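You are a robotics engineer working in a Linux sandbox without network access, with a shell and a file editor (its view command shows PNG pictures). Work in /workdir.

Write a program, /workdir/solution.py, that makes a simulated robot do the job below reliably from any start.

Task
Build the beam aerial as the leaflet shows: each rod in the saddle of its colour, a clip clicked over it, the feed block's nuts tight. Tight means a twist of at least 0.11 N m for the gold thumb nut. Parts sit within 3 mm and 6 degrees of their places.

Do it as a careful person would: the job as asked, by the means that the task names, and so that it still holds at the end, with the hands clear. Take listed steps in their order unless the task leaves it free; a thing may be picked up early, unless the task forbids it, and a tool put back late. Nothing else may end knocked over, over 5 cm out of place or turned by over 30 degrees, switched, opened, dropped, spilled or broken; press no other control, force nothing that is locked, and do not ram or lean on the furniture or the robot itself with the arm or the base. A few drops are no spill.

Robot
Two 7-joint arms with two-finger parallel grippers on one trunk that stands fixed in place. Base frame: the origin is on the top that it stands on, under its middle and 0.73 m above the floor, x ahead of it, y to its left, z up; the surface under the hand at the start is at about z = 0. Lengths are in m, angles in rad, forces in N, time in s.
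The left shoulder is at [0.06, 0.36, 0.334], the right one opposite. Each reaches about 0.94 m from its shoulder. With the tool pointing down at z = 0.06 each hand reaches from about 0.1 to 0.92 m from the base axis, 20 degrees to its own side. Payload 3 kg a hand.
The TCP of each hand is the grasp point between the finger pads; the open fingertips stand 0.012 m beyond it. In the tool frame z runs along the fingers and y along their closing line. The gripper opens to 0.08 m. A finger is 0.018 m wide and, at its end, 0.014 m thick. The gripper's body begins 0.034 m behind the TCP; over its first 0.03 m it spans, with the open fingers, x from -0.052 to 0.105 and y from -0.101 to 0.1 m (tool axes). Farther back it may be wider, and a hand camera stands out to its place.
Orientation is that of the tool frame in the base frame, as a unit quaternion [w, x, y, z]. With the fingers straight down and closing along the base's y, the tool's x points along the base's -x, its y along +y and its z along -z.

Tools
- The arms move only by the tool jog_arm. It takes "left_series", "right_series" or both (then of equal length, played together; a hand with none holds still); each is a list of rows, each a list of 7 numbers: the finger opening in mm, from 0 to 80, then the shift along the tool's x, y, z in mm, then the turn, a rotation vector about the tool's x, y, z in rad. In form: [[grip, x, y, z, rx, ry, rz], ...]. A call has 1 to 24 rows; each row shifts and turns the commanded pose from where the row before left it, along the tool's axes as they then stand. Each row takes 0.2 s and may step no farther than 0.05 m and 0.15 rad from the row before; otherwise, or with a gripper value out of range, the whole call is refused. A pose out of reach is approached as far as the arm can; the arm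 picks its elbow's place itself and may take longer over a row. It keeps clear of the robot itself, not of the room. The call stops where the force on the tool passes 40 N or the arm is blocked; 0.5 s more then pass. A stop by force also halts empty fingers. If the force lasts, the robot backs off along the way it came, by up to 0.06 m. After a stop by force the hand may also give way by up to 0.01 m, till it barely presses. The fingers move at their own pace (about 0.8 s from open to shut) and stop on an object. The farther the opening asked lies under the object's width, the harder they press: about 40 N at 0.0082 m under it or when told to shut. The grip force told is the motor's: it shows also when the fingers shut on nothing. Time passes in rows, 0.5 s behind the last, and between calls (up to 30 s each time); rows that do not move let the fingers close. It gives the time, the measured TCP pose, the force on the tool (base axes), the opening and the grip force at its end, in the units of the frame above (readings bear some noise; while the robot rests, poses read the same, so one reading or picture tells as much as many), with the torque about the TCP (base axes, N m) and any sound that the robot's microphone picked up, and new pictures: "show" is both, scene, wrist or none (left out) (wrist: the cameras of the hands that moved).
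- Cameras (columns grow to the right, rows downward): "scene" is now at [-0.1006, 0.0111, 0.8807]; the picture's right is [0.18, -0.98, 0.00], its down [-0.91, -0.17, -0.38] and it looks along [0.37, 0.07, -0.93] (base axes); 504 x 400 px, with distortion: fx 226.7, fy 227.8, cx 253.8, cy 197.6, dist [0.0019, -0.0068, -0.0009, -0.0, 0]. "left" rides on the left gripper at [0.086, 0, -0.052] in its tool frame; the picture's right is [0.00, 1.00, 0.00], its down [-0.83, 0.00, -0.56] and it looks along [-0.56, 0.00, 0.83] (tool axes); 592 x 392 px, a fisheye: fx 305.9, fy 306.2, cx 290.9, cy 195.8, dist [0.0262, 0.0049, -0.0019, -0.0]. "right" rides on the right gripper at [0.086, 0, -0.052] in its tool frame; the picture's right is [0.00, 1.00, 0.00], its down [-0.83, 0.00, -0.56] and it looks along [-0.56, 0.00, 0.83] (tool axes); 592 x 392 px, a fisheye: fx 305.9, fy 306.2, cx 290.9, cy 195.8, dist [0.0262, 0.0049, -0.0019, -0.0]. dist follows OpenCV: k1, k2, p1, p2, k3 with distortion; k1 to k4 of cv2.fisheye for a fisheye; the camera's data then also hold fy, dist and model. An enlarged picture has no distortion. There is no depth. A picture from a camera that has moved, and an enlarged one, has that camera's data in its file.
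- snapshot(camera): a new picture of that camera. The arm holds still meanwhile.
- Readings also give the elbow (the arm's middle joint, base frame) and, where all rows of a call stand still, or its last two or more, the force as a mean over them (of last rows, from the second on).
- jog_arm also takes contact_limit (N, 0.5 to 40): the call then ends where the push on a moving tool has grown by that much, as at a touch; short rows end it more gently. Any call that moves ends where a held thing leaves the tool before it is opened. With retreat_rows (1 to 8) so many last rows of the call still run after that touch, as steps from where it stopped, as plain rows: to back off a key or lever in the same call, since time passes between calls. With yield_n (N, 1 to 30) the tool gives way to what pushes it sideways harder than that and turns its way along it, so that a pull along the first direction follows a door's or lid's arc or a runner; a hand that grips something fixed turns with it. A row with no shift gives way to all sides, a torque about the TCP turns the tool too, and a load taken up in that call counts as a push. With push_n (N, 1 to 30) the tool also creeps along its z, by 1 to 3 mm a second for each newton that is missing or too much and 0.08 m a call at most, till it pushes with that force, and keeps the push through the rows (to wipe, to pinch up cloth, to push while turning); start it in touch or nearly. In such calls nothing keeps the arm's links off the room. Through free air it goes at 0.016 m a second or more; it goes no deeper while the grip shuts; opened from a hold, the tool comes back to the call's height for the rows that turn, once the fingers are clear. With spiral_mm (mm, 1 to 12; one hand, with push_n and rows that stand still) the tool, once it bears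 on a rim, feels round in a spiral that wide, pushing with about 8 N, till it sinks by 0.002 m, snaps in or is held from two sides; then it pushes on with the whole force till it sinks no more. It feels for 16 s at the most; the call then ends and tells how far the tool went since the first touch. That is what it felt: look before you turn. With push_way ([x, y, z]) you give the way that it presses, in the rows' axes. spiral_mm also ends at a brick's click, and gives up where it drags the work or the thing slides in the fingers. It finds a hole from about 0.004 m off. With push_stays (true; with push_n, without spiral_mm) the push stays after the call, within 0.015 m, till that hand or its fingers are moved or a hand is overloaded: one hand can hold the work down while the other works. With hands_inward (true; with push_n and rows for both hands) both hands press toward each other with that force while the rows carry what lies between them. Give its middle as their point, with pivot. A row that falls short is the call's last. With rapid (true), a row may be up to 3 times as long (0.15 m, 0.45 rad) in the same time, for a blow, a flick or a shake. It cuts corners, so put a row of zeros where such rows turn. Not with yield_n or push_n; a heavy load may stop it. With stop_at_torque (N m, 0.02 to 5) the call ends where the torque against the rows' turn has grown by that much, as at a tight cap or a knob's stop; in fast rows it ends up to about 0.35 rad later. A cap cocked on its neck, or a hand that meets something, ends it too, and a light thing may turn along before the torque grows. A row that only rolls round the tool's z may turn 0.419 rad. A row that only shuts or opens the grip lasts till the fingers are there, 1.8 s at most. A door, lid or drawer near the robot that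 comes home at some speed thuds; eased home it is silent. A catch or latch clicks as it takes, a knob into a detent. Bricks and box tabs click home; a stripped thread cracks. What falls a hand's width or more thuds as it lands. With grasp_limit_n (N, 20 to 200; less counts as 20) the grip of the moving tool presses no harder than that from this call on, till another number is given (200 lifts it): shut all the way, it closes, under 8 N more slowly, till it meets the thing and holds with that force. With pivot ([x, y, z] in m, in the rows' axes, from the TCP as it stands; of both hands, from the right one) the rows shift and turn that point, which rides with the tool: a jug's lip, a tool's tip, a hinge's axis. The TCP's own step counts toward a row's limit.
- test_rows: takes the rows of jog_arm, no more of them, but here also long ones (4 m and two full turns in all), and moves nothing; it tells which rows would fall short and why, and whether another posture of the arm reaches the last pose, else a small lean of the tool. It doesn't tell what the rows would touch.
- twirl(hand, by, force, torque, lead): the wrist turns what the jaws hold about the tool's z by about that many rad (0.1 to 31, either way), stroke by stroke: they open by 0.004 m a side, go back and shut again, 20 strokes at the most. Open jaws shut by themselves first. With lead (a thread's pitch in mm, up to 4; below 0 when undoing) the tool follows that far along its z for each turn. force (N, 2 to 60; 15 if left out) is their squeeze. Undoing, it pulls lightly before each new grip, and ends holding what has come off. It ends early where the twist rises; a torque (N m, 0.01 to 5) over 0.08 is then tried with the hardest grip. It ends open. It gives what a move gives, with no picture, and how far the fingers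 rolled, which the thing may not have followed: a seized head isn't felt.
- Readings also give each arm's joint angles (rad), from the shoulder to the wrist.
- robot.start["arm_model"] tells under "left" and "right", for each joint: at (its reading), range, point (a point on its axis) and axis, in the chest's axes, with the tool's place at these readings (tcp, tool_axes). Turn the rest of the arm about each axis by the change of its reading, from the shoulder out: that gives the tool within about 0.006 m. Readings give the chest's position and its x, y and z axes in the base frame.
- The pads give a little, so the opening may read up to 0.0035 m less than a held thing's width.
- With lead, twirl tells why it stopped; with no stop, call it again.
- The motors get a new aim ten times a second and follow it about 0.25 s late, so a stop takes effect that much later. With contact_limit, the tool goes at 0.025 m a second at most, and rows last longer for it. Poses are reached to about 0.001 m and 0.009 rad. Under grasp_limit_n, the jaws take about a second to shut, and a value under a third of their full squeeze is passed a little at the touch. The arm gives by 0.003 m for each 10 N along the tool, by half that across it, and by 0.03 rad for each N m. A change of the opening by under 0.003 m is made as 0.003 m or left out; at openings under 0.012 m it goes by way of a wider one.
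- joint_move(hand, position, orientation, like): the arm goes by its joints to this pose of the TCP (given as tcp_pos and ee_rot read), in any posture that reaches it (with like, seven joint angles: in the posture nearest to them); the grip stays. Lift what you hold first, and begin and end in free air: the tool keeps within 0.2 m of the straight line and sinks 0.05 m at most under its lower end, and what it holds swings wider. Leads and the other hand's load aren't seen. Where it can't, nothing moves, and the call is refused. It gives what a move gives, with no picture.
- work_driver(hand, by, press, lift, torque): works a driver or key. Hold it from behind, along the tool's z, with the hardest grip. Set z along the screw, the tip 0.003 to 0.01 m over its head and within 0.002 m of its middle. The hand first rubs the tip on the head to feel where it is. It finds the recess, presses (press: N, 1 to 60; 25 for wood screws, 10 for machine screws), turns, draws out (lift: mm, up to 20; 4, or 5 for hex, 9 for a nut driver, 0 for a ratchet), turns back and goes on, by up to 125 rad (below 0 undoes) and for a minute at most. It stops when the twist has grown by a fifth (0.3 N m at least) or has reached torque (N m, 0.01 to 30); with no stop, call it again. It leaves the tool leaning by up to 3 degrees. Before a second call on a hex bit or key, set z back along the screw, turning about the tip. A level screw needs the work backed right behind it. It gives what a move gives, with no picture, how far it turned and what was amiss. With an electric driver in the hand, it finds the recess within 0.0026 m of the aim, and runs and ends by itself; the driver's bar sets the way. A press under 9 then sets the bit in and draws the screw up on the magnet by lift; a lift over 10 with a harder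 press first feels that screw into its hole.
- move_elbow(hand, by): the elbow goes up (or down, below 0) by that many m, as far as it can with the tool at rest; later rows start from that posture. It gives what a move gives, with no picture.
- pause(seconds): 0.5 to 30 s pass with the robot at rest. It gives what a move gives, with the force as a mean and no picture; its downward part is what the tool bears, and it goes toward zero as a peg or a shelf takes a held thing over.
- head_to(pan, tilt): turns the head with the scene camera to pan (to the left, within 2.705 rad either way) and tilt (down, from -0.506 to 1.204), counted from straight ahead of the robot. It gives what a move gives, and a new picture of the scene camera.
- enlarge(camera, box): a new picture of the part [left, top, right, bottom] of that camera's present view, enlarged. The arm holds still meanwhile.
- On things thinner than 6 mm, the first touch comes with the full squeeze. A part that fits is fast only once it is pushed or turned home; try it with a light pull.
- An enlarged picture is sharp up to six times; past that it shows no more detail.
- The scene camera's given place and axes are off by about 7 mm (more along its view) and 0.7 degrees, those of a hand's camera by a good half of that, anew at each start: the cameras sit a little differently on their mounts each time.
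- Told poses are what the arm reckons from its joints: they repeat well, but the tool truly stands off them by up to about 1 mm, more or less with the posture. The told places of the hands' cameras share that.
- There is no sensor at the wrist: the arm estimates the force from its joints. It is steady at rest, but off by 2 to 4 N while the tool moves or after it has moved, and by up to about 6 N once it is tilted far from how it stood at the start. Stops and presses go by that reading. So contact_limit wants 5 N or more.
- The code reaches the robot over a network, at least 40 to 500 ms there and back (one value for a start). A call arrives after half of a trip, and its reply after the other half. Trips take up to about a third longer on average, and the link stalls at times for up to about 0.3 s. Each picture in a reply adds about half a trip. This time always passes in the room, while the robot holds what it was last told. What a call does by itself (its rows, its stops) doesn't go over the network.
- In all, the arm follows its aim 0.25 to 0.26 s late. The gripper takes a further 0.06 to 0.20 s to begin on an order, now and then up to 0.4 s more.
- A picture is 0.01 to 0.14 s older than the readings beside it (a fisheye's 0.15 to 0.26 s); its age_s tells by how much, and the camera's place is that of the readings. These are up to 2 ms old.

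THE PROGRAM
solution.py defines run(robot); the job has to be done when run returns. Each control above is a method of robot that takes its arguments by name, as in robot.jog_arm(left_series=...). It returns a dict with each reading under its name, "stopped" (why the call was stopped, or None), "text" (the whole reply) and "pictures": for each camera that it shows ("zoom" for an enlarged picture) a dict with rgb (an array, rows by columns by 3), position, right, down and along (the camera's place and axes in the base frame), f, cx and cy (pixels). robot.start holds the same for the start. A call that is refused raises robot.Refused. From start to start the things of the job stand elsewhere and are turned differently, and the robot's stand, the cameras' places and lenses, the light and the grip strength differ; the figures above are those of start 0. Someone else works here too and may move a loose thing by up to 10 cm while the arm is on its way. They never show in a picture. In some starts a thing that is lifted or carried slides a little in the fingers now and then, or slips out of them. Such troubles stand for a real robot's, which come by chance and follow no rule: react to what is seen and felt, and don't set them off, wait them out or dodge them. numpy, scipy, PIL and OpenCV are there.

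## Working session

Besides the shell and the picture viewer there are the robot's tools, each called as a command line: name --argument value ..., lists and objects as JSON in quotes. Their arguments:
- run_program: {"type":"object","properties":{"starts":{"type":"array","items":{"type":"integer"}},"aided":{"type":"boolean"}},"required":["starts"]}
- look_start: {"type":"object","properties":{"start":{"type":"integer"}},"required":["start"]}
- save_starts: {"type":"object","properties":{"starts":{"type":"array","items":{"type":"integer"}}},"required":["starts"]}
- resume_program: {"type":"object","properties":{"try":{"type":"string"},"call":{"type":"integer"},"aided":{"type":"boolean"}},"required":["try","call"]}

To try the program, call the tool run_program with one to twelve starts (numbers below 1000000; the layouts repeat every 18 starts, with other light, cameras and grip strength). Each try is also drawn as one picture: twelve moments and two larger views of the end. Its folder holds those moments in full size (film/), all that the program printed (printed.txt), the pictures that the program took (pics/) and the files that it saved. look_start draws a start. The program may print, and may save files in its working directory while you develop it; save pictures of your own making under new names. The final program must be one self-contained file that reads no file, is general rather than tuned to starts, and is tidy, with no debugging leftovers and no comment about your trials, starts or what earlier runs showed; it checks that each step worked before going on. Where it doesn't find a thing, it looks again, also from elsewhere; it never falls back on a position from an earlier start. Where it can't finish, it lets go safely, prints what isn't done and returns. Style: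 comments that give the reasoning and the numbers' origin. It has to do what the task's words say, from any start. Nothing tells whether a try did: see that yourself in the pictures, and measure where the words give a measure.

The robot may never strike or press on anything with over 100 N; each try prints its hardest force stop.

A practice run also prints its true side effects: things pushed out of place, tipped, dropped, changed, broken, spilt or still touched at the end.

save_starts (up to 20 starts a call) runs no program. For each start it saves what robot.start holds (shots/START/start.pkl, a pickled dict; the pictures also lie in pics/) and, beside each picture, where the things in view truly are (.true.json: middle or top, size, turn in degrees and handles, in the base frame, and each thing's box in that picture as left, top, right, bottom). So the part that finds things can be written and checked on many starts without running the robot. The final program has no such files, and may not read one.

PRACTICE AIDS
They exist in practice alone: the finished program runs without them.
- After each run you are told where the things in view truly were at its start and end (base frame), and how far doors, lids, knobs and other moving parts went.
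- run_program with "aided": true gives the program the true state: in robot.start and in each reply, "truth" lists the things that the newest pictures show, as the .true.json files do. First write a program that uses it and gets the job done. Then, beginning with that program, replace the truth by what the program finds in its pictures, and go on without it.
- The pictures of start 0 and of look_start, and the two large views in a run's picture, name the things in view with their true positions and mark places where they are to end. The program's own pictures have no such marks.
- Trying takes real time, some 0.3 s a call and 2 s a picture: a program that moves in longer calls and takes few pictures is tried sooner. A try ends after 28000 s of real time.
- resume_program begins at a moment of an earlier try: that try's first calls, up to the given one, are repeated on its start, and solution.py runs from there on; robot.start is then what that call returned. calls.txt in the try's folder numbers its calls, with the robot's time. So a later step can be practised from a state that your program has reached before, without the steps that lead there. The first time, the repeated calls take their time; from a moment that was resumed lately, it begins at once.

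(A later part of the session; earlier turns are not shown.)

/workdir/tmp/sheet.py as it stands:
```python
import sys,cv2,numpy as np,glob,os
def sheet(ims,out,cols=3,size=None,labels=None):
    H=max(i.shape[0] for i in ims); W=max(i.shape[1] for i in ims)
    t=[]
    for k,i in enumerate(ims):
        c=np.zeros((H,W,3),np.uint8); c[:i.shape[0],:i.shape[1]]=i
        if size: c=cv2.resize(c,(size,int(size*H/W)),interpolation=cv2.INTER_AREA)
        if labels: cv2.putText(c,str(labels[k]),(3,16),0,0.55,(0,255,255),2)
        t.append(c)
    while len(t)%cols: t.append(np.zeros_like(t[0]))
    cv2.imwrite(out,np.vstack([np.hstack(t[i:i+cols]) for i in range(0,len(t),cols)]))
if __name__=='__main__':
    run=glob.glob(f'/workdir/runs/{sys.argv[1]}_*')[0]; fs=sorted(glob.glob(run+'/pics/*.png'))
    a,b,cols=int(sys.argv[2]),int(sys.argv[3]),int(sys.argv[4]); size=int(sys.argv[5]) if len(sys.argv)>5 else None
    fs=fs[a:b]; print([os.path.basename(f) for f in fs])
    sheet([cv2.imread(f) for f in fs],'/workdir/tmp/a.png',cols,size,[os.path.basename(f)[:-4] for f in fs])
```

```bash
cd /workdir; cat src/k_sight.py
```

```text
# ----------------------------------------------------------------------------------------
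# Looking: the boom and the leaflet first, then the cameras' errors, then the parts.
# ----------------------------------------------------------------------------------------

SADDLES = [solid for solid in SHAPES["boom"] if solid.stuff in COLOURS and solid.reach > 0.02]
BOOM_ROOM = box((-258, 232), 30, (30, WALL), "pale")
MOSAIC_ZOOM = 4  # gives about a pixel to the mm on the bench
# Big and gaudy parts are looked for first, so that a rod's tip isn't taken for a nut, nor its
# shaft for a clip. Each has the stuff and the size of the blob that gives it away.
MARKS = {"block": ("black", 0.03), **{colour: (colour, 0.016) for colour in COLOURS},
         "nut": ("gold", 0.016), "clip": ("pale", 0.024)}
# The score by colour times the share of edges found is 0.5 to 0.8 for a part in plain view,
# and under 0.3 for a stray blob.
SURE = 0.33


def lying(kind):
    """The ways a part can lie on the bench, the likeliest first, each at all its yaws."""
    if kind == "clip":  # on its side, its legs, its back or one leg
        ways = [((90, 0), 360, 15), ((0, 0), 180, 15), ((180, 0), 180, 15), ((0, 90), 360, 15)]
    elif kind == "nut":
        ways = [((0, 0), 1, 1), ((180, 0), 1, 1), ((90, 0), 360, 20)]
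    else:
        ways = [((0, 0), 180, 4)]
    return [[resting(kind, turn(z=yaw * DEG) @ turn(x * DEG, y * DEG)) for yaw in range(0, span, step)]
            for (x, y), span, step in ways]


LYING = {kind: lying(kind) for kind in MARKS}


def level_spread(length, angle):
    return [length, length, 0, 0, 0, angle]


def identify(survey, kind, centre, slack, favoured=None):
    """How well a part of that kind fits the picture near the centre, and its pose. Of two ways
    of lying that look alike, the favoured pose's wins, or else the likeliest."""
    matches = [survey.match(SHAPES[kind], poses, centre * [1, 1, 0], slack) for poses in LYING[kind]]
    up = (matches[0][1] if favoured is None else favoured)[2, :3]
    best = 0.0, None
    for score, T in matches:
        if score < max(SURE, 0.7 * max(score for score, _ in matches)):
            continue
        angle = {"clip": 14, "nut": 14 * (abs(T[2, 2]) < 0.5)}.get(kind, 4) * DEG
        for size in (1, 0.4):
            T, share = fit(survey.view, SHAPES[kind], T, level_spread(3.5 * MM * size, angle * size),
                           blockers=survey.blockers)
        alike = np.abs(T[2, :2] ** 2 - up[:2] ** 2).max() < 0.5 or kind == "nut"
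        worth = score * share * (1.0 if alike and abs(T[2, 2] - up[2]) < 0.5 else 0.92)
        best = max(best, (worth, T), key=lambda found: found[0])
    return best


def place_boom(view, table, guess, blockers):
    """The boom's pose in the view of a camera that may be 30 mm off, and the share found."""
    turns = [turn(z=bearing(guess[:3, 0]) + a * DEG) for a in (-2, -1, 0, 1, 2)]
    T = Survey(view, table).match(SADDLES, turns, guess[:3, 3] * [1, 1, 0], 0.032, 2 * MM)[1]
    for length, angle in ((10 * MM, 1.5 * DEG), (2 * MM, 0.7 * DEG)):
        T, share = fit(view, SHAPES["boom"], T, [length] * 3 + [angle] * 3, blockers=blockers)
    return T, share


def distance_to(cells):
    return 0.01 * cv2.distanceTransform((~cells).astype(np.uint8), cv2.DIST_L2, 3)


class Bench:
    """A map of the bench in cells of 10 mm, with the boom in its middle."""

    def __init__(self, room):
        self.room = room
        steps = np.arange(-100, 100) * 0.01
        self.cells = carry(room.boom, np.stack(np.meshgrid(steps, steps, [0]), -1)[:, :, 0])
        self.bare, self.taken = (np.zeros(self.cells.shape[:2], bool) for _ in range(2))
        self.free = None  # how far round each cell a part can be set down

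    def clear_view(self, view):
        """The cells that are near enough, and seen steeply enough, to find a part on them."""
        sight = self.cells - view.eye
        return (view.f[0] / norm(sight) > 650) & (unit(sight)[..., 2] < -0.45)

    def note(self, survey):
        """Takes in a survey from which all known things are hidden. Gives the cells it shows."""
        room, maps, view = self.room, survey.maps, survey.view
        seen = self.clear_view(view) & (survey.at("seen", self.cells) > 0.99)
        # The bench's pale rim, widened to a cell, parts it from brown things beyond.
        size = int(0.006 * view.f[0] / view.eye[2]) * 2 + 1
        maps["bare"] = cv2.erode(np.maximum(maps["table"], 1 - maps["seen"]), np.ones((size, size)))
        maps["plain"] = maps["table"] + maps["pale"]
        self.bare |= seen & (survey.at("bare", self.cells) > 0.5) & (room.wall_gap(self.cells) > 0)
        self.taken |= seen & (survey.at("plain", self.cells) < 0.3)
        # The top is the rectangle round the broad bare stretches that hang together at the boom.
        labels = cv2.connectedComponents((distance_to(~self.bare) > 0.025).astype(np.uint8))[1]
        rows, columns = np.nonzero(np.isin(labels, labels[70:130, 70:130]) & (labels > 0))
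        top = np.zeros_like(self.bare)
        top[rows.min() - 2:rows.max() + 3, columns.min() - 2:columns.max() + 3] = True
        # Strange things on it are those bigger than a part that is still to be found.
        strange = self.taken & ~self.bare & (distance_to(~top) > 0.015)
        strange[strange] = cKDTree(np.vstack([carry(T, SKINS[kind]) for kind, T in room.things()])[:, :2]
                                   ).query(self.cells[strange][:, :2])[0] > 0.03
        _, labels, stats, _ = cv2.connectedComponentsWithStats(strange.astype(np.uint8))
        strange &= stats[labels, cv2.CC_STAT_AREA] > 20
        room.clutter = np.vstack([self.cells[strange] + z * UP for z in (0.01, 0.03, 0.05, 0.07)])
        # Holes of up to 50 mm are where known parts lay. Keep well off edges and strange things.
        known = distance_to(distance_to(self.bare) > 0.026) > 0.026
        self.free = np.minimum(distance_to(~known), distance_to(strange | ~top) - 0.07)
        return distance_to(~seen) > 0.02

    def spots(self):
        return self.cells[::3, ::3][self.free[::3, ::3] > 0.045]

    def bears(self, points):
        columns, rows = np.rint(carry(inverse(self.room.boom), points)[:, :2] / 0.01 + 100).astype(int).T
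        return self.free[rows.clip(0, 199), columns.clip(0, 199)].min() > 0.015


class Sight:
    def __init__(self, robot, room, arms):
        self.robot, self.room, self.arms = robot, room, arms
        self.scene, self.fix = robot.start["pictures"]["scene"], None
        self.table = table_colour(self.scene["rgb"])
        self.bench = None
        self.phantoms = []  # kinds and places of finds that a close look didn't bear out

    def turn_head(self, pan, tilt):
        self.scene = self.robot.head_to(pan=pan, tilt=tilt)["pictures"]["scene"]
        self.table = table_colour(self.scene["rgb"])

    def survey(self, view, arm=None, without=None):
        """The survey of the head's view or the arm's, less the robot and all known things."""
        survey = Survey(view, arm.table if arm else self.table)
        links = [[column[:5 if each is arm else 7] for column in each.chain.links(each.joints)]
                 for each in self.arms]
        survey.hide([], 0, [np.concatenate(column) for column in zip(*links)])
        survey.hide([], 14 * MM, self.room.trunk)
        survey.hide(self.room.solids(without), 2.5 * MM)
        survey.hide(arm.solids() if arm else [], 1 * MM)
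        return survey

    def find_fixtures(self):
        """Finds the boom and the leaflet in the head's picture, turning the head if need be. That
        is good to 20 mm before the camera is calibrated, which is enough to move the arms."""
        room = self.room
        for head in (None, (0, 1.2), (0.5, 1.0), (-0.5, 1.0)):
            if head:
                self.turn_head(*head)
            survey = Survey(View(self.scene, self.fix), self.table)
            score, boom = find_boom(survey)
            if score < 0.3:  # A stray blob of one colour gives a sixth.
                continue
            room.boom = boom if self.fix is None else room.boom
            turns = [turn(z=bearing(boom[:3, 0]) + a * DEG) for a in range(-12, 13, 3)]
            T = boom @ shift(y=0.2)  # It stands somewhere behind the boom and faces it.
            for slack in (0.24, 0.03):
                score, T = survey.match(SHAPES["leaflet"], turns, T[:3, 3], slack, 6 * MM)
            if score > 0.35:
                room.leaflet = fit(survey.view, SHAPES["leaflet"], T, level_spread(0.015, 3 * DEG))[0]
                return
        raise Setback("the boom and the leaflet aren't to be seen")

    def calibrate_hand(self, arm):
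        """Looks at the boom from four sides, two heights and both ends; that tells the camera's
        error on its mount from the boom's pose."""
        room, stands = self.room, []
        parked = arm.other.chain.links(arm.other.park)
        for side in range(4):
            choices = []
            for x in (-0.14, -0.05, 0.04, 0.12):
                T = downward(carry(room.boom, (x, 0, 0.13 + 0.07 * (side % 2))),
                             bearing(room.boom[:3, 0]) + side * np.pi / 2)
                found = room.gap(carry(T, hand_points(0.08)), parked).min() > 0.02 and arm.posture(T, spare=0.2)
                if found:
                    choices.append((found[0] + (2 if side < 2 else -2) * x, found[1]))
            stands += sorted(choices, key=lambda pair: pair[0])[:1]
        seen = []
        for _, joints in sorted(stands, key=lambda pair: -pair[1][6]):
            try:
                arm.travel(joints)
            except Setback:
                continue
            along = (arm.tcp - room.boom)[:3, 3] @ room.boom[:3, 0]
            view = arm.look(carry(room.boom, [(along + x, 0, 0.05) for x in (-0.11, 0.11)]))
            arm.table = table_colour(view.rgb)
            T, share = place_boom(view, arm.table, room.boom, arm.solids())
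            if share > 0.4:
                seen.append((view, T, arm.solids()))
        if len(seen) < 2:
            raise Setback(f"the {arm.hand} hand's camera doesn't see the boom")
        arm.fix, arm.boom = calibrate(*zip(*seen))

    def mosaic(self):
        """The head's view of the bench within the arms' reach, put together from enlarged tiles."""
        view = View(self.scene, self.fix)
        ground = np.array([(x, y, z) for x in np.arange(-0.06, 0.9, 0.02)
                           for y in np.arange(-0.74, 0.75, 0.02) for z in (0, 0.04)])
        ground = ground[(self.room.wall_gap(ground) > 0) & (norm(ground) < 0.9)]
        pixels = view.project(ground).clip(0, view.size - 1)
        low, high = pixels.min(0), pixels.max(0)
        focal = MOSAIC_ZOOM * view.f[0]
        centre, size = MOSAIC_ZOOM * (view.centre - low), (MOSAIC_ZOOM * (high - low)).astype(int)
        lens = {name: self.scene[name] for name in ("position", "right", "down", "along")}
        lens.update(f=focal, cx=centre[0], cy=centre[1], rgb=np.zeros((size[1], size[0], 3), np.uint8))
        flat = (np.stack(np.meshgrid(*map(np.arange, size)), -1) - centre) / focal
        points = carry(view.told, np.dstack([flat, np.ones(size[::-1])]))
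        counts = np.ceil(size / view.size[0]).astype(int)
        for index in itertools.product(*map(range, counts)):
            first, last = size * index // counts, size * np.add(index, 1) // counts
            # Tiles overlap a little, since the enlarged picture is free of the lens's distortion.
            frame = np.r_[low + first / MOSAIC_ZOOM - 4, low + last / MOSAIC_ZOOM + 4]
            frame = frame.clip(0, np.tile(view.size, 2)).astype(int).tolist()
            tile = View(self.robot.enlarge(camera="scene", box=frame)["pictures"]["zoom"])
            part = np.s_[first[1]:last[1], first[0]:last[0]]
            lens["rgb"][part] = cv2.remap(tile.rgb, tile.project(points[part]).astype(np.float32), None,
                                          cv2.INTER_CUBIC, borderMode=cv2.BORDER_REPLICATE)
        return View(lens, self.fix)

    def overview(self):
        """Parks the arms and looks for the missing parts from the head. The first time, the
        boom, whose pose the hands have measured, calibrates the head's camera."""
        for arm in self.arms:
            arm.move_to(arm.park)
        self.turn_head(0, 1.2)
        view = self.mosaic()
        if self.bench is None:
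            T, share = place_boom(view, self.table, self.room.boom, [])
            self.fix = calibrate([view], [T], [[]], self.room.boom)[0] if share > 0.4 else np.eye(4)
            view = View(view.picture, self.fix)
            self.bench = Bench(self.room)
        self.find_fixtures()
        return self.gather(self.survey(view))

    def missing(self, kind):
        return sum(seat.kind == kind for seat in SEATS) - sum(part.kind == kind for part in self.room.parts)

    def gather(self, survey):
        """Notes the missing parts that the survey shows. Gives the cells that it shows clearly."""
        for kind, (stuff, size) in MARKS.items():
            if not self.missing(kind):
                continue
            blobs = [blob for blob in survey.blobs(stuff, 0.01, size)
                     if self.room.wall_gap(blob) > 0 and capsule_gap(blob, *self.room.trunk) > -0.01]
            if kind in COLOURS:  # A blob may be a rod's tip, with the hub hidden.
                blobs += [(a + b) / 2 for a, b in itertools.combinations(blobs[:6], 2)
                          if abs(norm(a - b) - (ROD_LENGTH[kind] - 14) * MM) < 0.01]
            finds = [identify(survey, kind, blob, 0.4 * size) for blob in blobs[:30]]
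            for worth, T in sorted(finds, key=lambda found: -found[0]):
                if worth < SURE or not self.missing(kind):
                    break
                doubts = sum(other == kind and norm(at - T[:3, 3]) < 0.012 for other, at in self.phantoms)
                twin = any(norm((part.pose - T)[:3, 3]) < 0.016 for part in self.room.loose(kind))
                if worth > SURE + 0.15 * doubts and not twin:
                    print("found", kind, round(worth, 2), T[:3, 3], T[2, :3].round())
                    self.room.parts.append(Part(kind, T))
                    survey.hide([(SHAPES[kind], T)], 2.5 * MM)
        return self.bench.note(survey)

    def all_found(self):
        return not any(self.missing(kind) for kind in MARKS)

    def best_stand(self, odds):
        """The arm, and its posture, whose camera has most of the odds in view; and those cells."""
        room, some = self.room, odds > 0.02 * odds.max()
        some[1::2] = some[:, 1::2] = False
        cells, stands = self.bench.cells[some] + 0.008 * UP, []
        walls = [([BOOM_ROOM], room.boom), (SHAPES["leaflet"], room.leaflet)]
        for spot, yaw in itertools.product(self.bench.cells[30:135:10, 30:175:10].reshape(-1, 3), range(0, 360, 45)):
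            T = downward(spot + 0.19 * UP, yaw * DEG)
            view = self.arms[0].camera_at(T)
            near = np.nonzero((norm(cells - view.eye) < 0.4) & view.shows(view.project(cells), 25))[0]
            rays = view.eye + np.linspace(0.3, 0.95, 5)[:, None, None] * (cells[near] - view.eye)
            near = near[~hidden(view.eye, cells[near], walls) & (capsule_gap(rays, *room.trunk).min(0) > 0)]
            stands.append((odds[some][near].sum(), T, cells[near]))
        choices = []
        for gain, T, cells in sorted(stands, key=lambda stand: -stand[0]):
            if not gain or (choices and gain < 0.7 * max(choice[0] for choice in choices)):
                break
            for arm in self.arms:
                parked = arm.other.chain.links(arm.other.park)
                found = room.gap(carry(T, hand_points(0.08)), parked).min() > 0.02 and arm.posture(T, spare=0.15)
                if found and found[0] < 1.5:
                    choices.append((gain * (0.75 if arm.stands_at(arm.park) else 1), arm, found[1], cells))
        return max(choices, key=lambda choice: choice[0])[1:] if choices else None

    def comb(self, odds, views, found):
        """Looks with the hands' cameras where the odds of a find are best, till found()."""
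        odds = odds * (self.room.wall_gap(self.bench.cells) > 0) * (capsule_gap(self.bench.cells, *self.room.trunk) > 0)
        odds *= LEAFLET_ROOM.gap(carry(inverse(self.room.leaflet), self.bench.cells + MM * UP)) > 0
        odds *= self.bench.cells[..., 0] > -0.06  # The robot stands at the bench's front edge.
        for _ in range(views):
            stand = None if found() else self.best_stand(odds)
            if stand is None:
                return
            arm, joints, cells = stand
            odds[cKDTree(cells).query(self.bench.cells, distance_upper_bound=0.03)[0] < 1] *= 0.3
            try:
                arm.travel(joints)
            except Setback:
                continue
            odds[self.gather(self.survey(arm.look(), arm))] *= 0.05

    def search(self, found, near=None):
        """Looks for missing parts till found(): first near a place, if one is given; then from the
        head; then with the hands, above all where the head doesn't see."""
        if near is not None:
            self.comb(np.exp(-0.5 * (norm((self.bench.cells - near)[..., :2]) / 0.08) ** 2), 2, found)
        if not found():
            seen = self.overview()
            odds = np.exp(-0.5 * (norm(self.bench.cells - self.room.boom[:3, 3]) / 0.25) ** 2)
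            self.comb(odds * np.where(seen, 0.03, 1), 14, found)

    def examine(self, arm, part):
        """Measures a loose part from close by. One that isn't there is struck off the list."""
        corners = carry(part.pose, CORNERS[part.kind])
        view = arm.look(np.vstack([corners + 0.018 * way for way in np.r_[np.eye(3)[:2], -np.eye(3)[:2]]]))
        survey = self.survey(view, arm, part)
        if resting(part.kind, part.pose)[2, 3] < part.pose[2, 3] - 0.02:  # It lies on the aerial.
            T, worth = fit(view, SHAPES[part.kind], part.pose, [4 * MM] * 3 + [8 * DEG] * 3, blockers=survey.blockers)
            worth *= 0.6
        else:
            worth, T = identify(survey, part.kind, part.pose[:3, 3], 0.014, part.pose)
        print("examine", part.kind, arm.hand, round(worth, 2), T is not None and ((T - part.pose)[:3, 3] / MM, T[2, :3]))
        if worth > 0.8 * SURE:
            part.pose = T
            return
        self.room.parts.remove(part)
        self.phantoms.append((part.kind, part.pose[:3, 3]))
        self.gather(self.survey(arm.look(), arm))
        raise Setback(f"the {part.kind} part isn't where it was seen")
```

```bash
cd /workdir; cat src/m_job.py; cat tmp/vis.py tmp/states.py tmp/z_log.py tmp/mk.sh tmp/o.sh tmp/f.sh
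```

```text
# ----------------------------------------------------------------------------------------
# The job.
# ----------------------------------------------------------------------------------------

TOUCH = 6  # N; the force reading wanders by up to 4 N while the tool moves
# How high a part is held over its seat for a look: 8 mm or more over the studs or walls.
LOOK_LIFT = {"block": 0.034, "nut": 0.022, "clip": 0.024, **dict.fromkeys(COLOURS, 0.02)}
# How far over its seat a part comes to rest by itself: a nut on the thread, a clip on its catches.
FIRST_TOUCH = {"block": 0.0, "nut": 5.3 * MM, "clip": 1 * MM, **dict.fromkeys(COLOURS, 0.0)}
PITCH = 0.8  # mm; the studs are M5
TWIST = 0.16  # N m; the 0.11 asked for, and a margin for the wrist's estimate


def pose_error(kind, A, B):
    """The distance and angle between two poses of a part; a nut's turn doesn't count."""
    distance, angle = apart(A, B)
    return distance, np.arccos(min(1.0, A[:3, 2] @ B[:3, 2])) if kind == "nut" else angle


class Job:
    def __init__(self, robot):
        self.robot = robot
        chest = pose(robot.start["chest position"], np.array(robot.start["chest axes"]).T)
        self.room = Room({hand: Chain(robot.start["arm_model"][hand], chest) for hand in HANDS})
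        self.arms = [Arm(robot, hand, self.room) for hand in HANDS]
        self.arms[0].other, self.arms[1].other = self.arms[::-1]
        self.sight = Sight(robot, self.room, self.arms)
        self.failures = []  # the arm and the tool's pose, wherever one didn't get through
        self.last_place = None  # where a part that goes missing was last

    def prepare(self):
        """Gets the arms out of the way, calibrates the cameras and finds the parts."""
        self.sight.find_fixtures()
        for arm in self.arms:
            arm.choose_park()
        self.park()
        self.sight.turn_head(0, 1.2)
        self.sight.find_fixtures()
        for arm in self.arms:
            self.sight.calibrate_hand(arm)
        mean = (self.arms[0].boom + self.arms[1].boom) / 2
        self.room.boom = pose(mean[:3, 3] * [1, 1, 0], bearing(mean[:3, 0]) * UP)
        self.sight.search(self.sight.all_found)

    def park(self):
        """The arm that is farther out to its side goes first, to make way for the other."""
        for arm in sorted(self.arms, key=lambda arm: -arm.tcp[1, 3] * arm.chain.shoulder[1]):
            arm.move_to(arm.park)

    # Choosing the next move.

    def barred(self, arm, T):
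        gaps = [apart(T, tried) for other, tried in self.failures if other is arm]
        return sum(distance < 0.012 and angle < 10 * DEG for distance, angle in gaps) >= 2

    def planner(self, part, seat=None):
        seat = seat or next(seat for seat in SEATS if seat.kind == part.kind and not self.room.built(seat))
        return Planner(self.room, self.arms, self.sight.bench, self.barred, part, seat)

    def move_towards(self, seat, parts):
        """The move that gets one of the parts farthest on its way to the seat."""
        goal = self.room.boom @ seat.pose
        parts = sorted(parts, key=lambda part: (-round(part.pose[2, 2]), norm((part.pose - goal)[:3, 3])))
        planners = [self.planner(part, seat) for part in parts]
        ways = Planner.fitting_move, Planner.tipping_move, Planner.clearing_move
        return next(filter(None, (way(planner) for way, planner in itertools.product(ways, planners))), None)

    def advance(self, seat):
        """Makes one move for the seat's sake."""
        room = self.room
        if not room.loose(seat.kind):
            self.sight.search(lambda: room.loose(seat.kind), self.last_place)
            if not room.loose(seat.kind):
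                raise Setback("the part isn't to be found", 4)
        # Parts that the growing aerial would shut in are moved out while that is still easy.
        for part in room.loose():
            if not part.judged and part.kind != seat.kind:
                move = not self.planner(part).stays_free() and self.planner(part).clearing_move()
                if move:
                    return self.carry_out(move, lambda: self.planner(part).clearing_move(), seat)
                part.judged = True
        move = self.move_towards(seat, room.loose(seat.kind))
        if move:
            return self.carry_out(move, lambda: self.move_towards(seat, [move.part]), seat)
        wanted = cKDTree(np.vstack([carry(part.pose, SKINS[part.kind]) for part in room.loose(seat.kind)]))
        others = [(wanted.query(carry(part.pose, SKINS[part.kind]))[0].min(), part)
                  for part in room.loose() if part.kind != seat.kind]
        for distance, part in sorted(others, key=lambda pair: pair[0]):
            move = distance < 0.12 and self.planner(part).clearing_move()
            if move:
                return self.carry_out(move, lambda: self.planner(part).clearing_move(), seat)
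        raise Setback("neither hand can get at the part", 4)

    # Carrying a move out.

    def carry_out(self, move, replan, seat):
        """Looks at the part from above it, plans anew from that, and moves it."""
        part = move.part
        self.last_place = part.pose[:3, 3]
        for looks in range(4):
            arm = move.arm
            print("MOVE", part.kind, arm.hand, "seat" if move.seated is not None else move.rest[:3, 3], round(move.cost, 2), part.pose[:3, 3], move.grasp.tool[:3, 2])
            try:
                if looks and arm.is_near(move.way_in[-1]) and np.abs(arm.joints - move.joints).max() < 0.6:
                    break
                arm.travel(move.joints)
            except Setback:
                self.failures += [(arm, move.grasp.tool)] * 2
                raise
            if looks < 3:
                self.sight.examine(arm, part)
                move = replan()
                if not move:
                    raise Setback("seen from close by, the part lies too awkwardly")
        self.pick(move)
        over_origin = arm.joints
        try:
            arm.travel(move.next_joints)
            if move.seated is None:
                self.set_down(arm, move.way_down, move.way_off, move.rest, move.grasp.opening)
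            else:
                self.build_in(arm, seat, move.seated)
        except Setback:
            self.last_place = arm.tcp[:3, 3]
            if arm.load:
                self.failures.append((arm, move.way_down[0] if move.seated is None else
                                      self.room.boom @ move.seated @ inverse(move.grasp.grip)))
                arm.travel(over_origin)
                self.set_down(arm, move.way_out, move.way_in, move.grasp.gripped, move.grasp.opening)
            raise

    def descend(self, arm, way, beyond=0.0):
        """Goes down a way: briskly while the hand is 12 mm clear of everything, and then
        feeling for a touch. Gives the distance by which it fell short."""
        way = [arm.aim, *way[::-1]]
        steps = [T for A, B in zip(way, way[1:]) for T in between(A, B, 0.012, 0.1)]
        cloud = self.room.cloud(arm.load)

        def clear(T):
            points = carry(T, arm.outline())
            return points[:, 2].min() > 0.014 and cloud.query(points)[0].min() > 0.012 and hand_gap(
                T, max(arm.width, arm.opening), cloud.data[cloud.query_ball_point(T[:3, 3], 0.17)]) > 0.012

        brisk = len(list(itertools.takewhile(clear, steps[:-1])))
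        if brisk:
            arm.go(*steps[:brisk - 1][1::2], steps[brisk - 1])
        if arm.arrived:
            arm.go(*steps[brisk:-1], shift(z=-beyond) @ steps[-1], step=0.012, contact_limit=TOUCH + 2 * (not beyond))
        return norm((arm.tcp - steps[-1])[:3, 3])

    def withdraw(self, arm, way):
        """Goes up a way from wherever the tool is on it."""
        arm.go(*[T for T in way[1:-1] if T[2, 3] > arm.tcp[2, 3]], way[-1], step=0.02)

    def pick(self, move):
        arm, part, grasp = move.arm, move.part, move.grasp
        arm.jaws(grasp.opening)
        if self.descend(arm, move.way_in) > 3 * MM:
            self.failures.append((arm, grasp.tool))
            self.withdraw(arm, move.way_in)
            raise Setback("the hand didn't get down to the part")
        arm.jaws(0)
        # The pads give by up to 3.5 mm. Any hold will do just to move the part.
        exact = move.seated is not None or grasp.down is not grasp.tool
        print("grasp", part.kind, arm.width, grasp.width, (arm.tcp - grasp.tool)[:3, 3] / MM)
        if arm.width < 2 * MM or (exact and not -3.5 * MM < arm.width - grasp.width < 1.5 * MM):
            self.failures.append((arm, grasp.tool))
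            arm.jaws(min(0.08, max(grasp.opening, arm.width + 4 * MM)))
            self.withdraw(arm, move.way_in)
            raise Setback("the jaws didn't shut on the part as they should")
        arm.load, part.held, arm.grip = part, True, inverse(arm.tcp) @ grasp.gripped
        arm.grip[1, 3] = grasp.grip[1, 3]  # The jaws centre the part.
        low, out, high = move.way_out
        if np.abs(out - low).max() > 1e-6:
            arm.go(low, out, step=0.01, contact_limit=TOUCH + 4)
            if not arm.arrived:
                self.failures += [(arm, grasp.tool)] * 2
                self.release(arm, arm.tcp @ arm.grip, grasp.opening)
                arm.rise()
                raise Setback("the part caught on something")
        arm.go(high, step=0.02)

    def release(self, arm, T, opening):
        part, arm.load = arm.load, None
        part.held, part.pose = False, T
        arm.jaws(opening)
        return part

    def set_down(self, arm, way_down, way_off, rest, opening):
        """Lets go only once the bench is felt: 3 mm beyond it, the arm presses with 10 N."""
        self.descend(arm, way_down, 3 * MM)
        if arm.arrived:
            arm.go(shift(z=-5 * MM) @ arm.aim, step=3 * MM, contact_limit=TOUCH)
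        print("set down", (arm.tcp - way_down[0])[:3, 3] / MM)
        if arm.arrived:
            raise Setback("there is no bench under the part")
        self.release(arm, rest, opening).judged = True
        self.withdraw(arm, way_off)

    # Building a part in.

    def look_at_seat(self, arm, seat, *poses):
        """An enlarged picture of the seat and of its part at these poses, and the boom's pose
        in it. Errors of the camera and the arm then cancel between the boom and the part."""
        corners = CORNERS[seat.kind].clip(-0.045, 0.045)
        deck = carry(arm.boom @ seat.pose, [(x, y, -0.012) for x in (-0.03, 0.03) for y in (-0.02, 0.02)])
        view = arm.look(np.vstack([deck] + [carry(T, 1.15 * corners) for T in poses]))
        blockers = self.room.solids()[:-2] + arm.solids() + [(SHAPES[seat.kind], poses[0])]
        T, share = fit(view, SHAPES["boom"], arm.boom, [2.5 * MM, 2.5 * MM, 0.8 * MM, 0, 0, 0.5 * DEG],
                       blockers=blockers)
        print("  boom", round(share, 2), ((T - arm.boom) @ seat.pose)[:3, 3] / MM, rotvec(inverse(arm.boom) @ T)[2] / DEG)
        return view, T if share > 0.35 else arm.boom

    def measure_grip(self, arm, view):
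        """Finds the held part in the picture. It may have slid or turned between the pads."""
        kind, axes, blockers = arm.load.kind, arm.tcp[:3, :3], arm.solids()
        near = [2.5 * MM, 1.5 * MM, 1.5 * MM, 1 * DEG, 3 * DEG, 1 * DEG * (kind != "nut")]
        T, share = fit(view, SHAPES[kind], arm.tcp @ arm.grip, near, axes, blockers)
        slid = arm.tcp @ arm.grip
        for spread in ([10 * MM, 1.5 * MM, 8 * MM, 0, 20 * DEG, 0], near):
            slid, slid_share = fit(view, SHAPES[kind], slid, spread, axes, blockers)
        print("  grip", round(share, 2), (inverse(arm.tcp) @ T - arm.grip)[:3, 3] / MM, rotvec(inverse(arm.tcp) @ T @ inverse(arm.grip)) / DEG, "| slid", round(slid_share, 2), (inverse(arm.tcp) @ slid - arm.grip)[:3, 3] / MM, rotvec(inverse(arm.tcp) @ slid @ inverse(arm.grip)) / DEG)
        if slid_share > share + 0.05:
            T, share = slid, slid_share
        arm.grip = inverse(arm.tcp) @ T
        if share < 0.45 or abs(arm.grip[2, 2]) < np.cos(14 * DEG):
            raise Setback("the part sits badly in the fingers")

    def in_place(self, arm, view, part, boom):
        """Checks in the picture that a built part sits well within the 3 mm and 6 degrees that are
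        allowed. If it doesn't, it counts as loose again, or as missing."""
        kind, should = part.kind, boom @ inverse(self.room.boom) @ part.pose
        blockers = self.room.solids(part) + arm.solids()
        blockers += [(SHAPES[arm.load.kind], arm.tcp @ arm.grip)] if arm.load else []
        fits = [fit(view, SHAPES[kind], should, np.array([MM] * 3 + [2 * DEG, 2 * DEG, 2 * DEG * (kind != "nut")]) * size,
                    blockers=blockers) for size in (1.5, 7)]
        T, share = fits[fits[1][1] > fits[0][1] + 0.08]
        distance, angle = pose_error(kind, T, should)
        print("  in place", kind, [round(f[1], 2) for f in fits], (inverse(should) @ T)[:3, 3] / MM, round(angle / DEG, 1))
        if share > 0.4 and distance < 2.3 * MM and angle < 4.5 * DEG:
            return
        seat, part.seat, part.pose = part.seat, None, T
        if share <= 0.4:
            self.room.parts.remove(part)
        raise Setback(f"the {seat.name} isn't in its place")

    def align(self, arm, seat, seated):
        """Holds the part over its seat and corrects that by sight. Gives the tool's pose with the
        part home."""
        goal = arm.boom @ seated @ inverse(arm.grip)
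        for _ in range(4):
            arm.go(shift(z=LOOK_LIFT[seat.kind]) @ goal, step=0.012, contact_limit=TOUCH + 2)
            view, boom = self.look_at_seat(arm, seat, arm.tcp @ arm.grip)
            self.measure_grip(arm, view)
            if seat.kind == "clip":
                self.in_place(arm, view, self.room.built(seat.needs), boom)
            before, goal = goal, boom @ seated @ inverse(arm.grip)
            distance, angle = apart(before, goal)
            if distance < 2.5 * MM and angle < 2.5 * DEG:
                return goal
        raise Setback("the part doesn't keep still in the fingers")

    def lower_into_seat(self, arm, seat, seated):
        """Lowers the part till it bears on its seat; if it lands on a rim, feels round for the way in."""
        for attempt in range(2):
            goal = self.align(arm, seat, seated)
            # The tool stands a little off its aim, and keeps doing so on the way down.
            aim = pose((arm.aim - arm.tcp)[:3, 3]) @ goal
            touch = FIRST_TOUCH[seat.kind]
            arm.go(shift(z=LOOK_LIFT[seat.kind] - 2 * MM) @ aim, shift(z=touch - 4 * MM) @ aim,
                   step=3 * MM, contact_limit=TOUCH)
            height = (arm.tcp - goal)[2, 3] - touch
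            print("  lowered", seat.kind, round(height / MM, 1), (arm.tcp - goal)[:2, 3] / MM)
            if height > 2 * MM and attempt:
                height = (arm.press(10, spiral_mm=3)[1] - goal)[2, 3] - touch
                print("  spiral", round(height / MM, 1))
            if height < 2 * MM:
                return goal
            arm.go(shift(z=LOOK_LIFT[seat.kind] - height - touch) @ arm.aim, step=0.01)
        raise Setback("the part doesn't go into its seat")

    def click(self, arm):
        """Push fits take up to 30 N."""
        for force in (22, 30):
            if "snap" in arm.press(force)[0]["text"]:
                return
        raise Setback("the clip doesn't click")

    def tighten(self, arm):
        """The thread is 5.3 mm long, which is 42 rad. Tells whether the twist was reached."""
        for _ in range(5):
            reply = arm.note(self.robot.twirl(hand=arm.hand, by=15, force=25, torque=TWIST, lead=PITCH))
            arm.aim = arm.tcp
            if "torque asked for" in reply["text"]:
                return True
        return False

    def build_in(self, arm, seat, seated):
        opening, fast = arm.width + PLAY, True
        self.lower_into_seat(arm, seat, seated)
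        if seat.kind == "clip":
            self.click(arm)
        if seat.kind == "nut":
            part, arm.load = arm.load, None
            fast = self.tighten(arm)
            arm.load = part
        part = self.release(arm, self.room.boom @ seated, opening)
        part.seat = seat
        arm.go(shift(z=0.045) @ arm.aim, step=0.015)
        view, boom = self.look_at_seat(arm, seat, arm.boom @ seated)
        self.in_place(arm, view, part, boom)
        if not fast:
            part.seat = None
            raise Setback("the nut doesn't get tight")
        print("BUILT", seat.name)

    def let_go(self, arm):
        """As a last resort, sets down what the hand holds on whatever is under it."""
        arm.go(shift(z=-arm.tcp[2, 3]) @ arm.aim, step=0.012, contact_limit=TOUCH)
        self.last_place = arm.tcp[:3, 3]
        self.room.parts.remove(self.release(arm, arm.tcp @ arm.grip, min(0.08, arm.width + PLAY)))
        arm.rise()

    def build(self):
        """Works through the leaflet. A step that keeps failing is left for a second round."""
        for _ in range(2):
            self.failures.clear()
            trouble = dict.fromkeys(SEATS, 0.0)
            while True:
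                seat = next((seat for seat in SEATS if not self.room.built(seat) and trouble[seat] < 8
                             and (seat.needs is None or self.room.built(seat.needs))), None)
                if seat is None:
                    break
                trouble[seat] += 0.25  # so that no step can go on for ever
                try:
                    self.advance(seat)
                except Setback as setback:
                    print(f"{seat.name}: {setback.args[0]}")
                    trouble[seat] += setback.weight
                    for arm in self.arms:
                        if arm.load:
                            self.let_go(arm)


def run(robot):
    job = Job(robot)
    try:
        job.prepare()
        job.build()
        job.park()
    except Setback as setback:
        print(f"Stopped: {setback.args[0]}")
    undone = [seat.name for seat in SEATS if not job.room.built(seat)]
    print("Not done: " + ", ".join(undone) if undone else "The aerial is built.")
"""Rebuilds a job's state at a log entry, for vision tests."""
import sys; sys.path.insert(0,'/workdir/tmp')
from dev import *
load(globals())
LAY=pickle.load(open('/workdir/tmp/layouts.pkl','rb'))
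def state(run,k=None):
    s=pickle.load(open(f'/workdir/tmp/st/{run}.pkl','rb')); R=Replay(run); job=Job(R); S=job.sight
    job.room.boom,job.room.leaflet,S.fix,S.table,S.scene=s['boom'],s['leaflet'],s['fix']['scene'],s['table']['scene'],s['scene']
    k=k or s['k']
    r=next(r for n,a,r in R.log[k::-1] if not isinstance(r,str) and 'left_tcp_pos' in r)
    for a in job.arms: a.note(r); a.fix,a.table,a.boom=s['fix'][a.hand],s['table'][a.hand],s['booms'][a.hand]; a.aim=a.tcp
    S.bench=Bench(job.room)
    if k==s['k']: return job,View(s['mosaic'],S.fix),None
    arm=job.arms[HANDS.index(R.log[k][1]['camera'])]
    return job,View(list(R.reply(k)['pictures'].values())[0],arm.fix),arm
"""Replays a run's preparation to get calibrations, and saves its mosaics and hand views."""
import sys; sys.path.insert(0,'/workdir/tmp')
from dev import *
load(globals())
def build(run):
    R=Replay(run); job=Job(R); L=R.log; S=job.sight
    heads=[k for k,(n,a,r) in enumerate(L) if n=='head_to']
    S.scene=R.reply(heads[0])['pictures']['scene']; S.table=table_colour(S.scene['rgb']); S.find_fixtures()
    seen={h:[] for h in HANDS}; arms=dict(zip(HANDS,job.arms)); views=[]
    def note(k):
        r=L[k][2]
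        if not isinstance(r,str) and 'left_tcp_pos' in r:
            for a in job.arms: a.note(r)
    for k in range(heads[1]):
        note(k)
        if L[k][0]=='enlarge' and L[k][1]['camera'] in HANDS:
            a=arms[L[k][1]['camera']]; v=View(R.reply(k)['pictures']['zoom']); a.table=table_colour(v.rgb)
            T,sh=place_boom(v,a.table,job.room.boom,a.solids())
            if sh>0.4: seen[a.hand].append((v,T,a.solids()))
    for a in job.arms: a.fix,a.boom=calibrate(*zip(*seen[a.hand]))
    mean=(job.arms[0].boom+job.arms[1].boom)/2; job.room.boom=pose(mean[:3,3]*[1,1,0],bearing(mean[:3,0])*UP)
    R.k=heads[1]-1; S.turn_head(0,1.2); 
    # tiles
    k=heads[1]+1; tiles=[]
    while k<len(L) and L[k][0]=='enlarge' and L[k][1]['camera']=='scene': tiles.append(k); k+=1
    class Tiles:
        def enlarge(s,camera,box):
            k=min(tiles,key=lambda k:np.abs(np.array(L[k][1]['box'])-box).sum()); return R.reply(k)
    S.robot=Tiles(); view=S.mosaic()
    T,sh=place_boom(view,S.table,job.room.boom,[]); S.fix=calibrate([view],[T],[[]],job.room.boom)[0]; S.find_fixtures()
    return dict(run=run,boom=job.room.boom,leaflet=job.room.leaflet,fix={'scene':S.fix,**{a.hand:a.fix for a in job.arms}},table={'scene':S.table,**{a.hand:a.table for a in job.arms}},
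        booms={a.hand:a.boom for a in job.arms},mosaic=view.picture,scene=S.scene,joints={a.hand:a.joints for a in job.arms},k=tiles[-1])
if __name__=='__main__':
    os.makedirs('tmp/st',exist_ok=True)
    for run in sys.argv[1:]:
        try: s=build(run)
        except Exception as e: print(run,'failed',repr(e)); continue
        pickle.dump(s,open(f'tmp/st/{run}.pkl','wb')); print(run,s['boom'][:3,3],s['mosaic']['rgb'].shape)


import pickle, sys, time, traceback
np.set_printoptions(precision=4, suppress=True, linewidth=200)
class Logged:
    def __init__(s, robot):
        s._r, s.start, s.Refused, s.log, s.t = robot, robot.start, robot.Refused, [], 0
        s.out = open('out.txt', 'w')
        s.log.append(('start', {}, s._strip(robot.start)))
    def _strip(s, r):
        r = dict(r)
        if 'pictures' in r: r['pictures'] = {c: {k: v for k, v in p.items() if k != 'rgb'} for c, p in r['pictures'].items()}
        return r
    def save(s): pickle.dump(s.log, open('log.pkl', 'wb')); s.out.flush()
    def __getattr__(s, name):
        def call(**kw):
            try: r = getattr(s._r, name)(**kw)
            except s.Refused as e:
                s.log.append((name, kw, 'REFUSED ' + str(e))); print('   REFUSED', name, str(e)[:150]); raise
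            s.t = r.get('t', s.t); s.log.append((name, kw, s._strip(r)))
            extra = [l for l in r['text'].split('\n') if not l.startswith(('left', 'right', 't:', 'chest', 'head'))]
            if extra and name != 'enlarge': print('   .', name, ' | '.join(extra)[:260])
            return r
        return call
_run = run
def run(robot):
    global print
    robot = Logged(robot)
    import builtins
    def print(*a): builtins.print(f'[{len(robot.log) - 1} {robot.t:.0f}s]', *a, file=robot.out)
    try: _run(robot)
    except Exception:
        print(traceback.format_exc()); builtins.print(traceback.format_exc()[-300:])
    finally: robot.save()
#!/bin/sh
# usage: mk.sh extra files...  -> solution.py
cd /workdir; cat src/*.py "$@" > solution.py; python3 -c "import ast;ast.parse(open('solution.py').read())" && wc -l solution.py
#!/bin/sh
# usage: o.sh RUN [from to]  compact view of out.txt
grep -v "changed by as much\|snapshot taken\|[a-z] stops so far: [0-9]*, the hardest at [0-9]* N$" /workdir/runs/$1/out.txt | awk -v a=${2:-0} -v b=${3:-99999} '{k=substr($1,2)+0; if (k>=a && k<=b) print}' | awk '/REFUSED joint_move/{n++; next} {if(n){print "      (" n " refusals)"; n=0} print}' | sed 's/array//g; s/  */ /g; s/\([0-9]\.[0-9][0-9][0-9]\)[0-9]*/\1/g; s/the commanded pose.*//' | cut -c1-190
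#!/bin/sh
# only troubles
/workdir/tmp/o.sh "$@" | grep -v " MOVE \|examine\|grasp\|set down\| boom \| grip \|lowered\|in place\|found\|twirl\|heard: snap" | awk '/BUILT/{sub(/^.*BUILT /,""); b=b $0 "; "; next} {if(b){print "  BUILT " b; b=""} print} END{if(b) print "  BUILT " b}' | cut -c1-170
```

```bash
cd /workdir; cat tmp/dev.py; ls tmp/st; ls runs | tail -8; ls shots | head -50; cat tmp/plan_test.py | head -80
```

```text
import sys,glob,pickle,json,os,time
import numpy as np, cv2
np.set_printoptions(precision=4,suppress=True,linewidth=170)
sys.path.insert(0,'/workdir/tmp')
from sheet import sheet
def source(upto='zz'):
    return ''.join(open(f).read() for f in sorted(glob.glob('/workdir/src/*.py')) if os.path.basename(f)<=upto+'zzz')
def load(g,upto='zz'):
    open('/workdir/tmp/_all.py','w').write(source(upto))
    exec(compile(source(upto),'/workdir/tmp/_all.py','exec'),g)
def log(run):
    return pickle.load(open(sorted(glob.glob(f'/workdir/runs/{run}_*' if '_' not in run else f'/workdir/runs/{run}'))[0]+'/log.pkl','rb'))
def overlay(g,view,things,k=1,blockers=()):
    im=cv2.resize(view.rgb[...,::-1],None,fx=k,fy=k,interpolation=cv2.INTER_CUBIC).copy()
    for solids,T in things:
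        P,n,o=g['edges_seen'](view,solids,T,blockers)
        uv=(view.project(g['carry'](T,P))+0.5)*k-0.5
        for (u,v),oo in zip(uv,o): cv2.circle(im,(int(u*16),int(v*16)),20,(255,0,255) if oo else (255,128,0),-1,cv2.LINE_AA,4)
    return im
class Replay:
    """Gives back the logged replies of a run, in order."""
    class Refused(Exception): pass
    def __init__(s,run):
        s.dir=sorted(glob.glob(f'/workdir/runs/{run}*'))[0]; s.log=pickle.load(open(s.dir+'/log.pkl','rb')); s.k=0
        nums=sorted({int(os.path.basename(f).split('_')[0]) for f in glob.glob(s.dir+'/pics/*.png')})
        s.num=dict(zip([k for k,(n,a,r) in enumerate(s.log) if not isinstance(r,str) and r.get('pictures')],nums)); s.start=s.reply(0)
    def reply(s,k):
        r=s.log[k][2]
        if isinstance(r,str): raise s.Refused(r)
        r=dict(r)
        if r.get('pictures'):
            r['pictures']={c:dict(p,rgb=s.rgb(k,c)) for c,p in r['pictures'].items()}
        return r
    def rgb(s,k,c):
        return cv2.imread(f'{s.dir}/pics/{s.num[k]:03d}_{c}.png')[...,::-1].copy()
    def seek(s,name,after=0,**kw):
        s.k=next(k for k,(n,a,r) in enumerate(s.log) if k>after and n==name and all(a.get(x)==y for x,y in kw.items()))-1
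    def __getattr__(s,name):
        def call(**kw):
            s.k+=1
            if s.k>=len(s.log): raise EOFError('end of log')
            assert s.log[s.k][0]==name,(s.k,name,s.log[s.k][0])
            return s.reply(s.k)
        return call
017_start0.pkl
017_start1.pkl
017_start2.pkl
017_start7.pkl
016_start227
016_start228
016_start229
016_start232
017_start0
017_start1
017_start2
017_start7
0
1
10
11
111
12
128
13
14
145
15
16
162
17
179
196
2
25
3
31
4
42
5
6
60
7
77
8
9
94
import sys; sys.path.insert(0,'/workdir/tmp')
from dev import *
load(globals(),'j')
LAY=pickle.load(open('tmp/layouts.pkl','rb'))
class Fake:
    class Refused(Exception): pass
    def __init__(s,n): s.start=pickle.load(open(f'shots/{n}/start.pkl','rb'))
def setup(n,L=None):
    robot=Fake(n); st=robot.start; L=L or LAY[n]
    chest=pose(st['chest position'],np.array(st['chest axes']).T)
    room=Room({h:Chain(st['arm_model'][h],chest) for h in HANDS})
    arms=[Arm(robot,h,room) for h in HANDS]; arms[0].other,arms[1].other=arms[1],arms[0]
    room.boom=L['boom']; room.leaflet=L['leaflet']@shift(y=-0.095)
    room.parts=[Part(k,resting(k,T)) for k,T in L['parts']]
    for a in arms:
        side=np.sign(a.chain.shoulder[1])
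        for az in (80,55,30,10,-10,-40):
            T=downward(a.chain.shoulder*[1,1,0]+[0.36*np.cos(az*DEG),side*0.36*np.sin(az*DEG),0.6],side*az*DEG+np.pi/2)
            if room.wall_gap(carry(T,hand_points(0.08))).min()<0.06: continue
            f=a.posture(T)
            if f: a.park=f[1]; break
        else: print('no park')
        a.az=az
    for a in arms: a.joints=a.park
    return room,arms
def spots_of(room):
    def spots(r,points=None):
        def ok(P):
            loc=carry(inverse(room.boom),P); yc=(inverse(room.boom)@room.leaflet)[0,3]
            return (room.wall_gap(P)>r)&(room.wall_gap(P)<0.83-r)&(np.abs(loc[:,0]-yc)<0.55)&(capsule_gap(P,*room.trunk)>r)&(LEAFLET_ROOM.gap(carry(inverse(room.leaflet),P))>r)
        if points is not None: return ok(points).all()
        g=np.array([(x,y,0) for x in np.arange(0,0.8,0.03) for y in np.arange(-0.75,0.75,0.03)])
        return g[ok(g)]
    return spots
def play(n,L=None,verbose=True):
    room,arms=setup(n,L); spots=spots_of(room); out=[]; stats=dict(moves=0,cpu=0,vias=0,fail=0,travel=0)
    def travel(a,q):
        for arm,goal in((a.other,a.other.park),(a,q)):
            if np.abs(arm.joints-goal).max()>0.01:
                try: r=arm.route(goal)
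                except Setback as e: out.append('NOROUTE'); r=[goal]; stats['fail']+=1
                stats['vias']+=len(r)-1
                for v in r: stats['travel']+=1.1+1.5*np.abs(v-arm.joints).max(); arm.joints=v
    def do(part,seat,m):
        a=m.arm; a.opening=m.grasp.opening; travel(a,m.joints)
        q=a.traced(a.joints,m.way_in[-1],m.way_in[::-1][1:]+m.way_out,0.0)
        if q is None: out.append('TRACE'); stats['fail']+=1
        else: a.joints=q
        a.load,a.grip,a.width=part,m.grasp.grip,m.grasp.width; travel(a,m.next_joints); a.load=None
        lean=np.arccos(np.clip(-m.grasp.tool[2,2],-1,1))/DEG; slide=norm((m.way_out[1]-m.way_out[0])[:3,3])/MM
        out.append(f"{part.kind[:3]}{a.hand[0].upper()}{'+' if m.seated is not None else '^' if m.rest[2,2]>part.pose[2,2]+.5 else '>'}{m.cost:.1f}"+(f'/l{lean:.0f}' if lean>1 and abs(lean-50)>.1 else '')+(f'/s{slide:.0f}' if slide>1 else ''))
        if m.seated is not None: part.seat=seat; part.pose=room.boom@m.seated
        else: part.pose=m.rest
        stats['moves']+=1
    t=time.time(); barred=lambda a,T:False
    for seat in SEATS:
        if seat.kind=='nut' and seat.name.endswith('1') or seat.kind=='block':pass
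        if seat.kind=='block':
            for part in room.loose():
                if part.kind=='block': continue
                st=next(s for s in SEATS if s.kind==part.kind)
                pl=Planner(room,arms,part,st,spots,barred)
                if not pl.stays_free():
                    m=pl.clearing_move()
                    if m: do(part,st,m)
                    else: out.append('STUCK'+part.kind)
            out.append('|')
        for k in range(8):
            cand=room.loose(seat.kind)
            if not cand: out.append('none:'+seat.kind); break
            cand.sort(key=lambda p:(-round(p.pose[2,2]),norm((p.pose-room.boom@seat.pose)[:3,3])))
            pls=[Planner(room,arms,p,seat,spots,barred) for p in cand]
            for meth,pl in itertools.product((Planner.fitting_move,Planner.tipping_move,Planner.clearing_move),pls):
                m=meth(pl); part=pl.part
                if m: break
            if not m: out.append('FAIL:'+seat.name); stats['fail']+=1; break
            do(part,seat,m)
            if room.built(seat): break
        else: out.append('LOOP:'+seat.name); stats['fail']+=1
    stats['cpu']=time.time()-t
```

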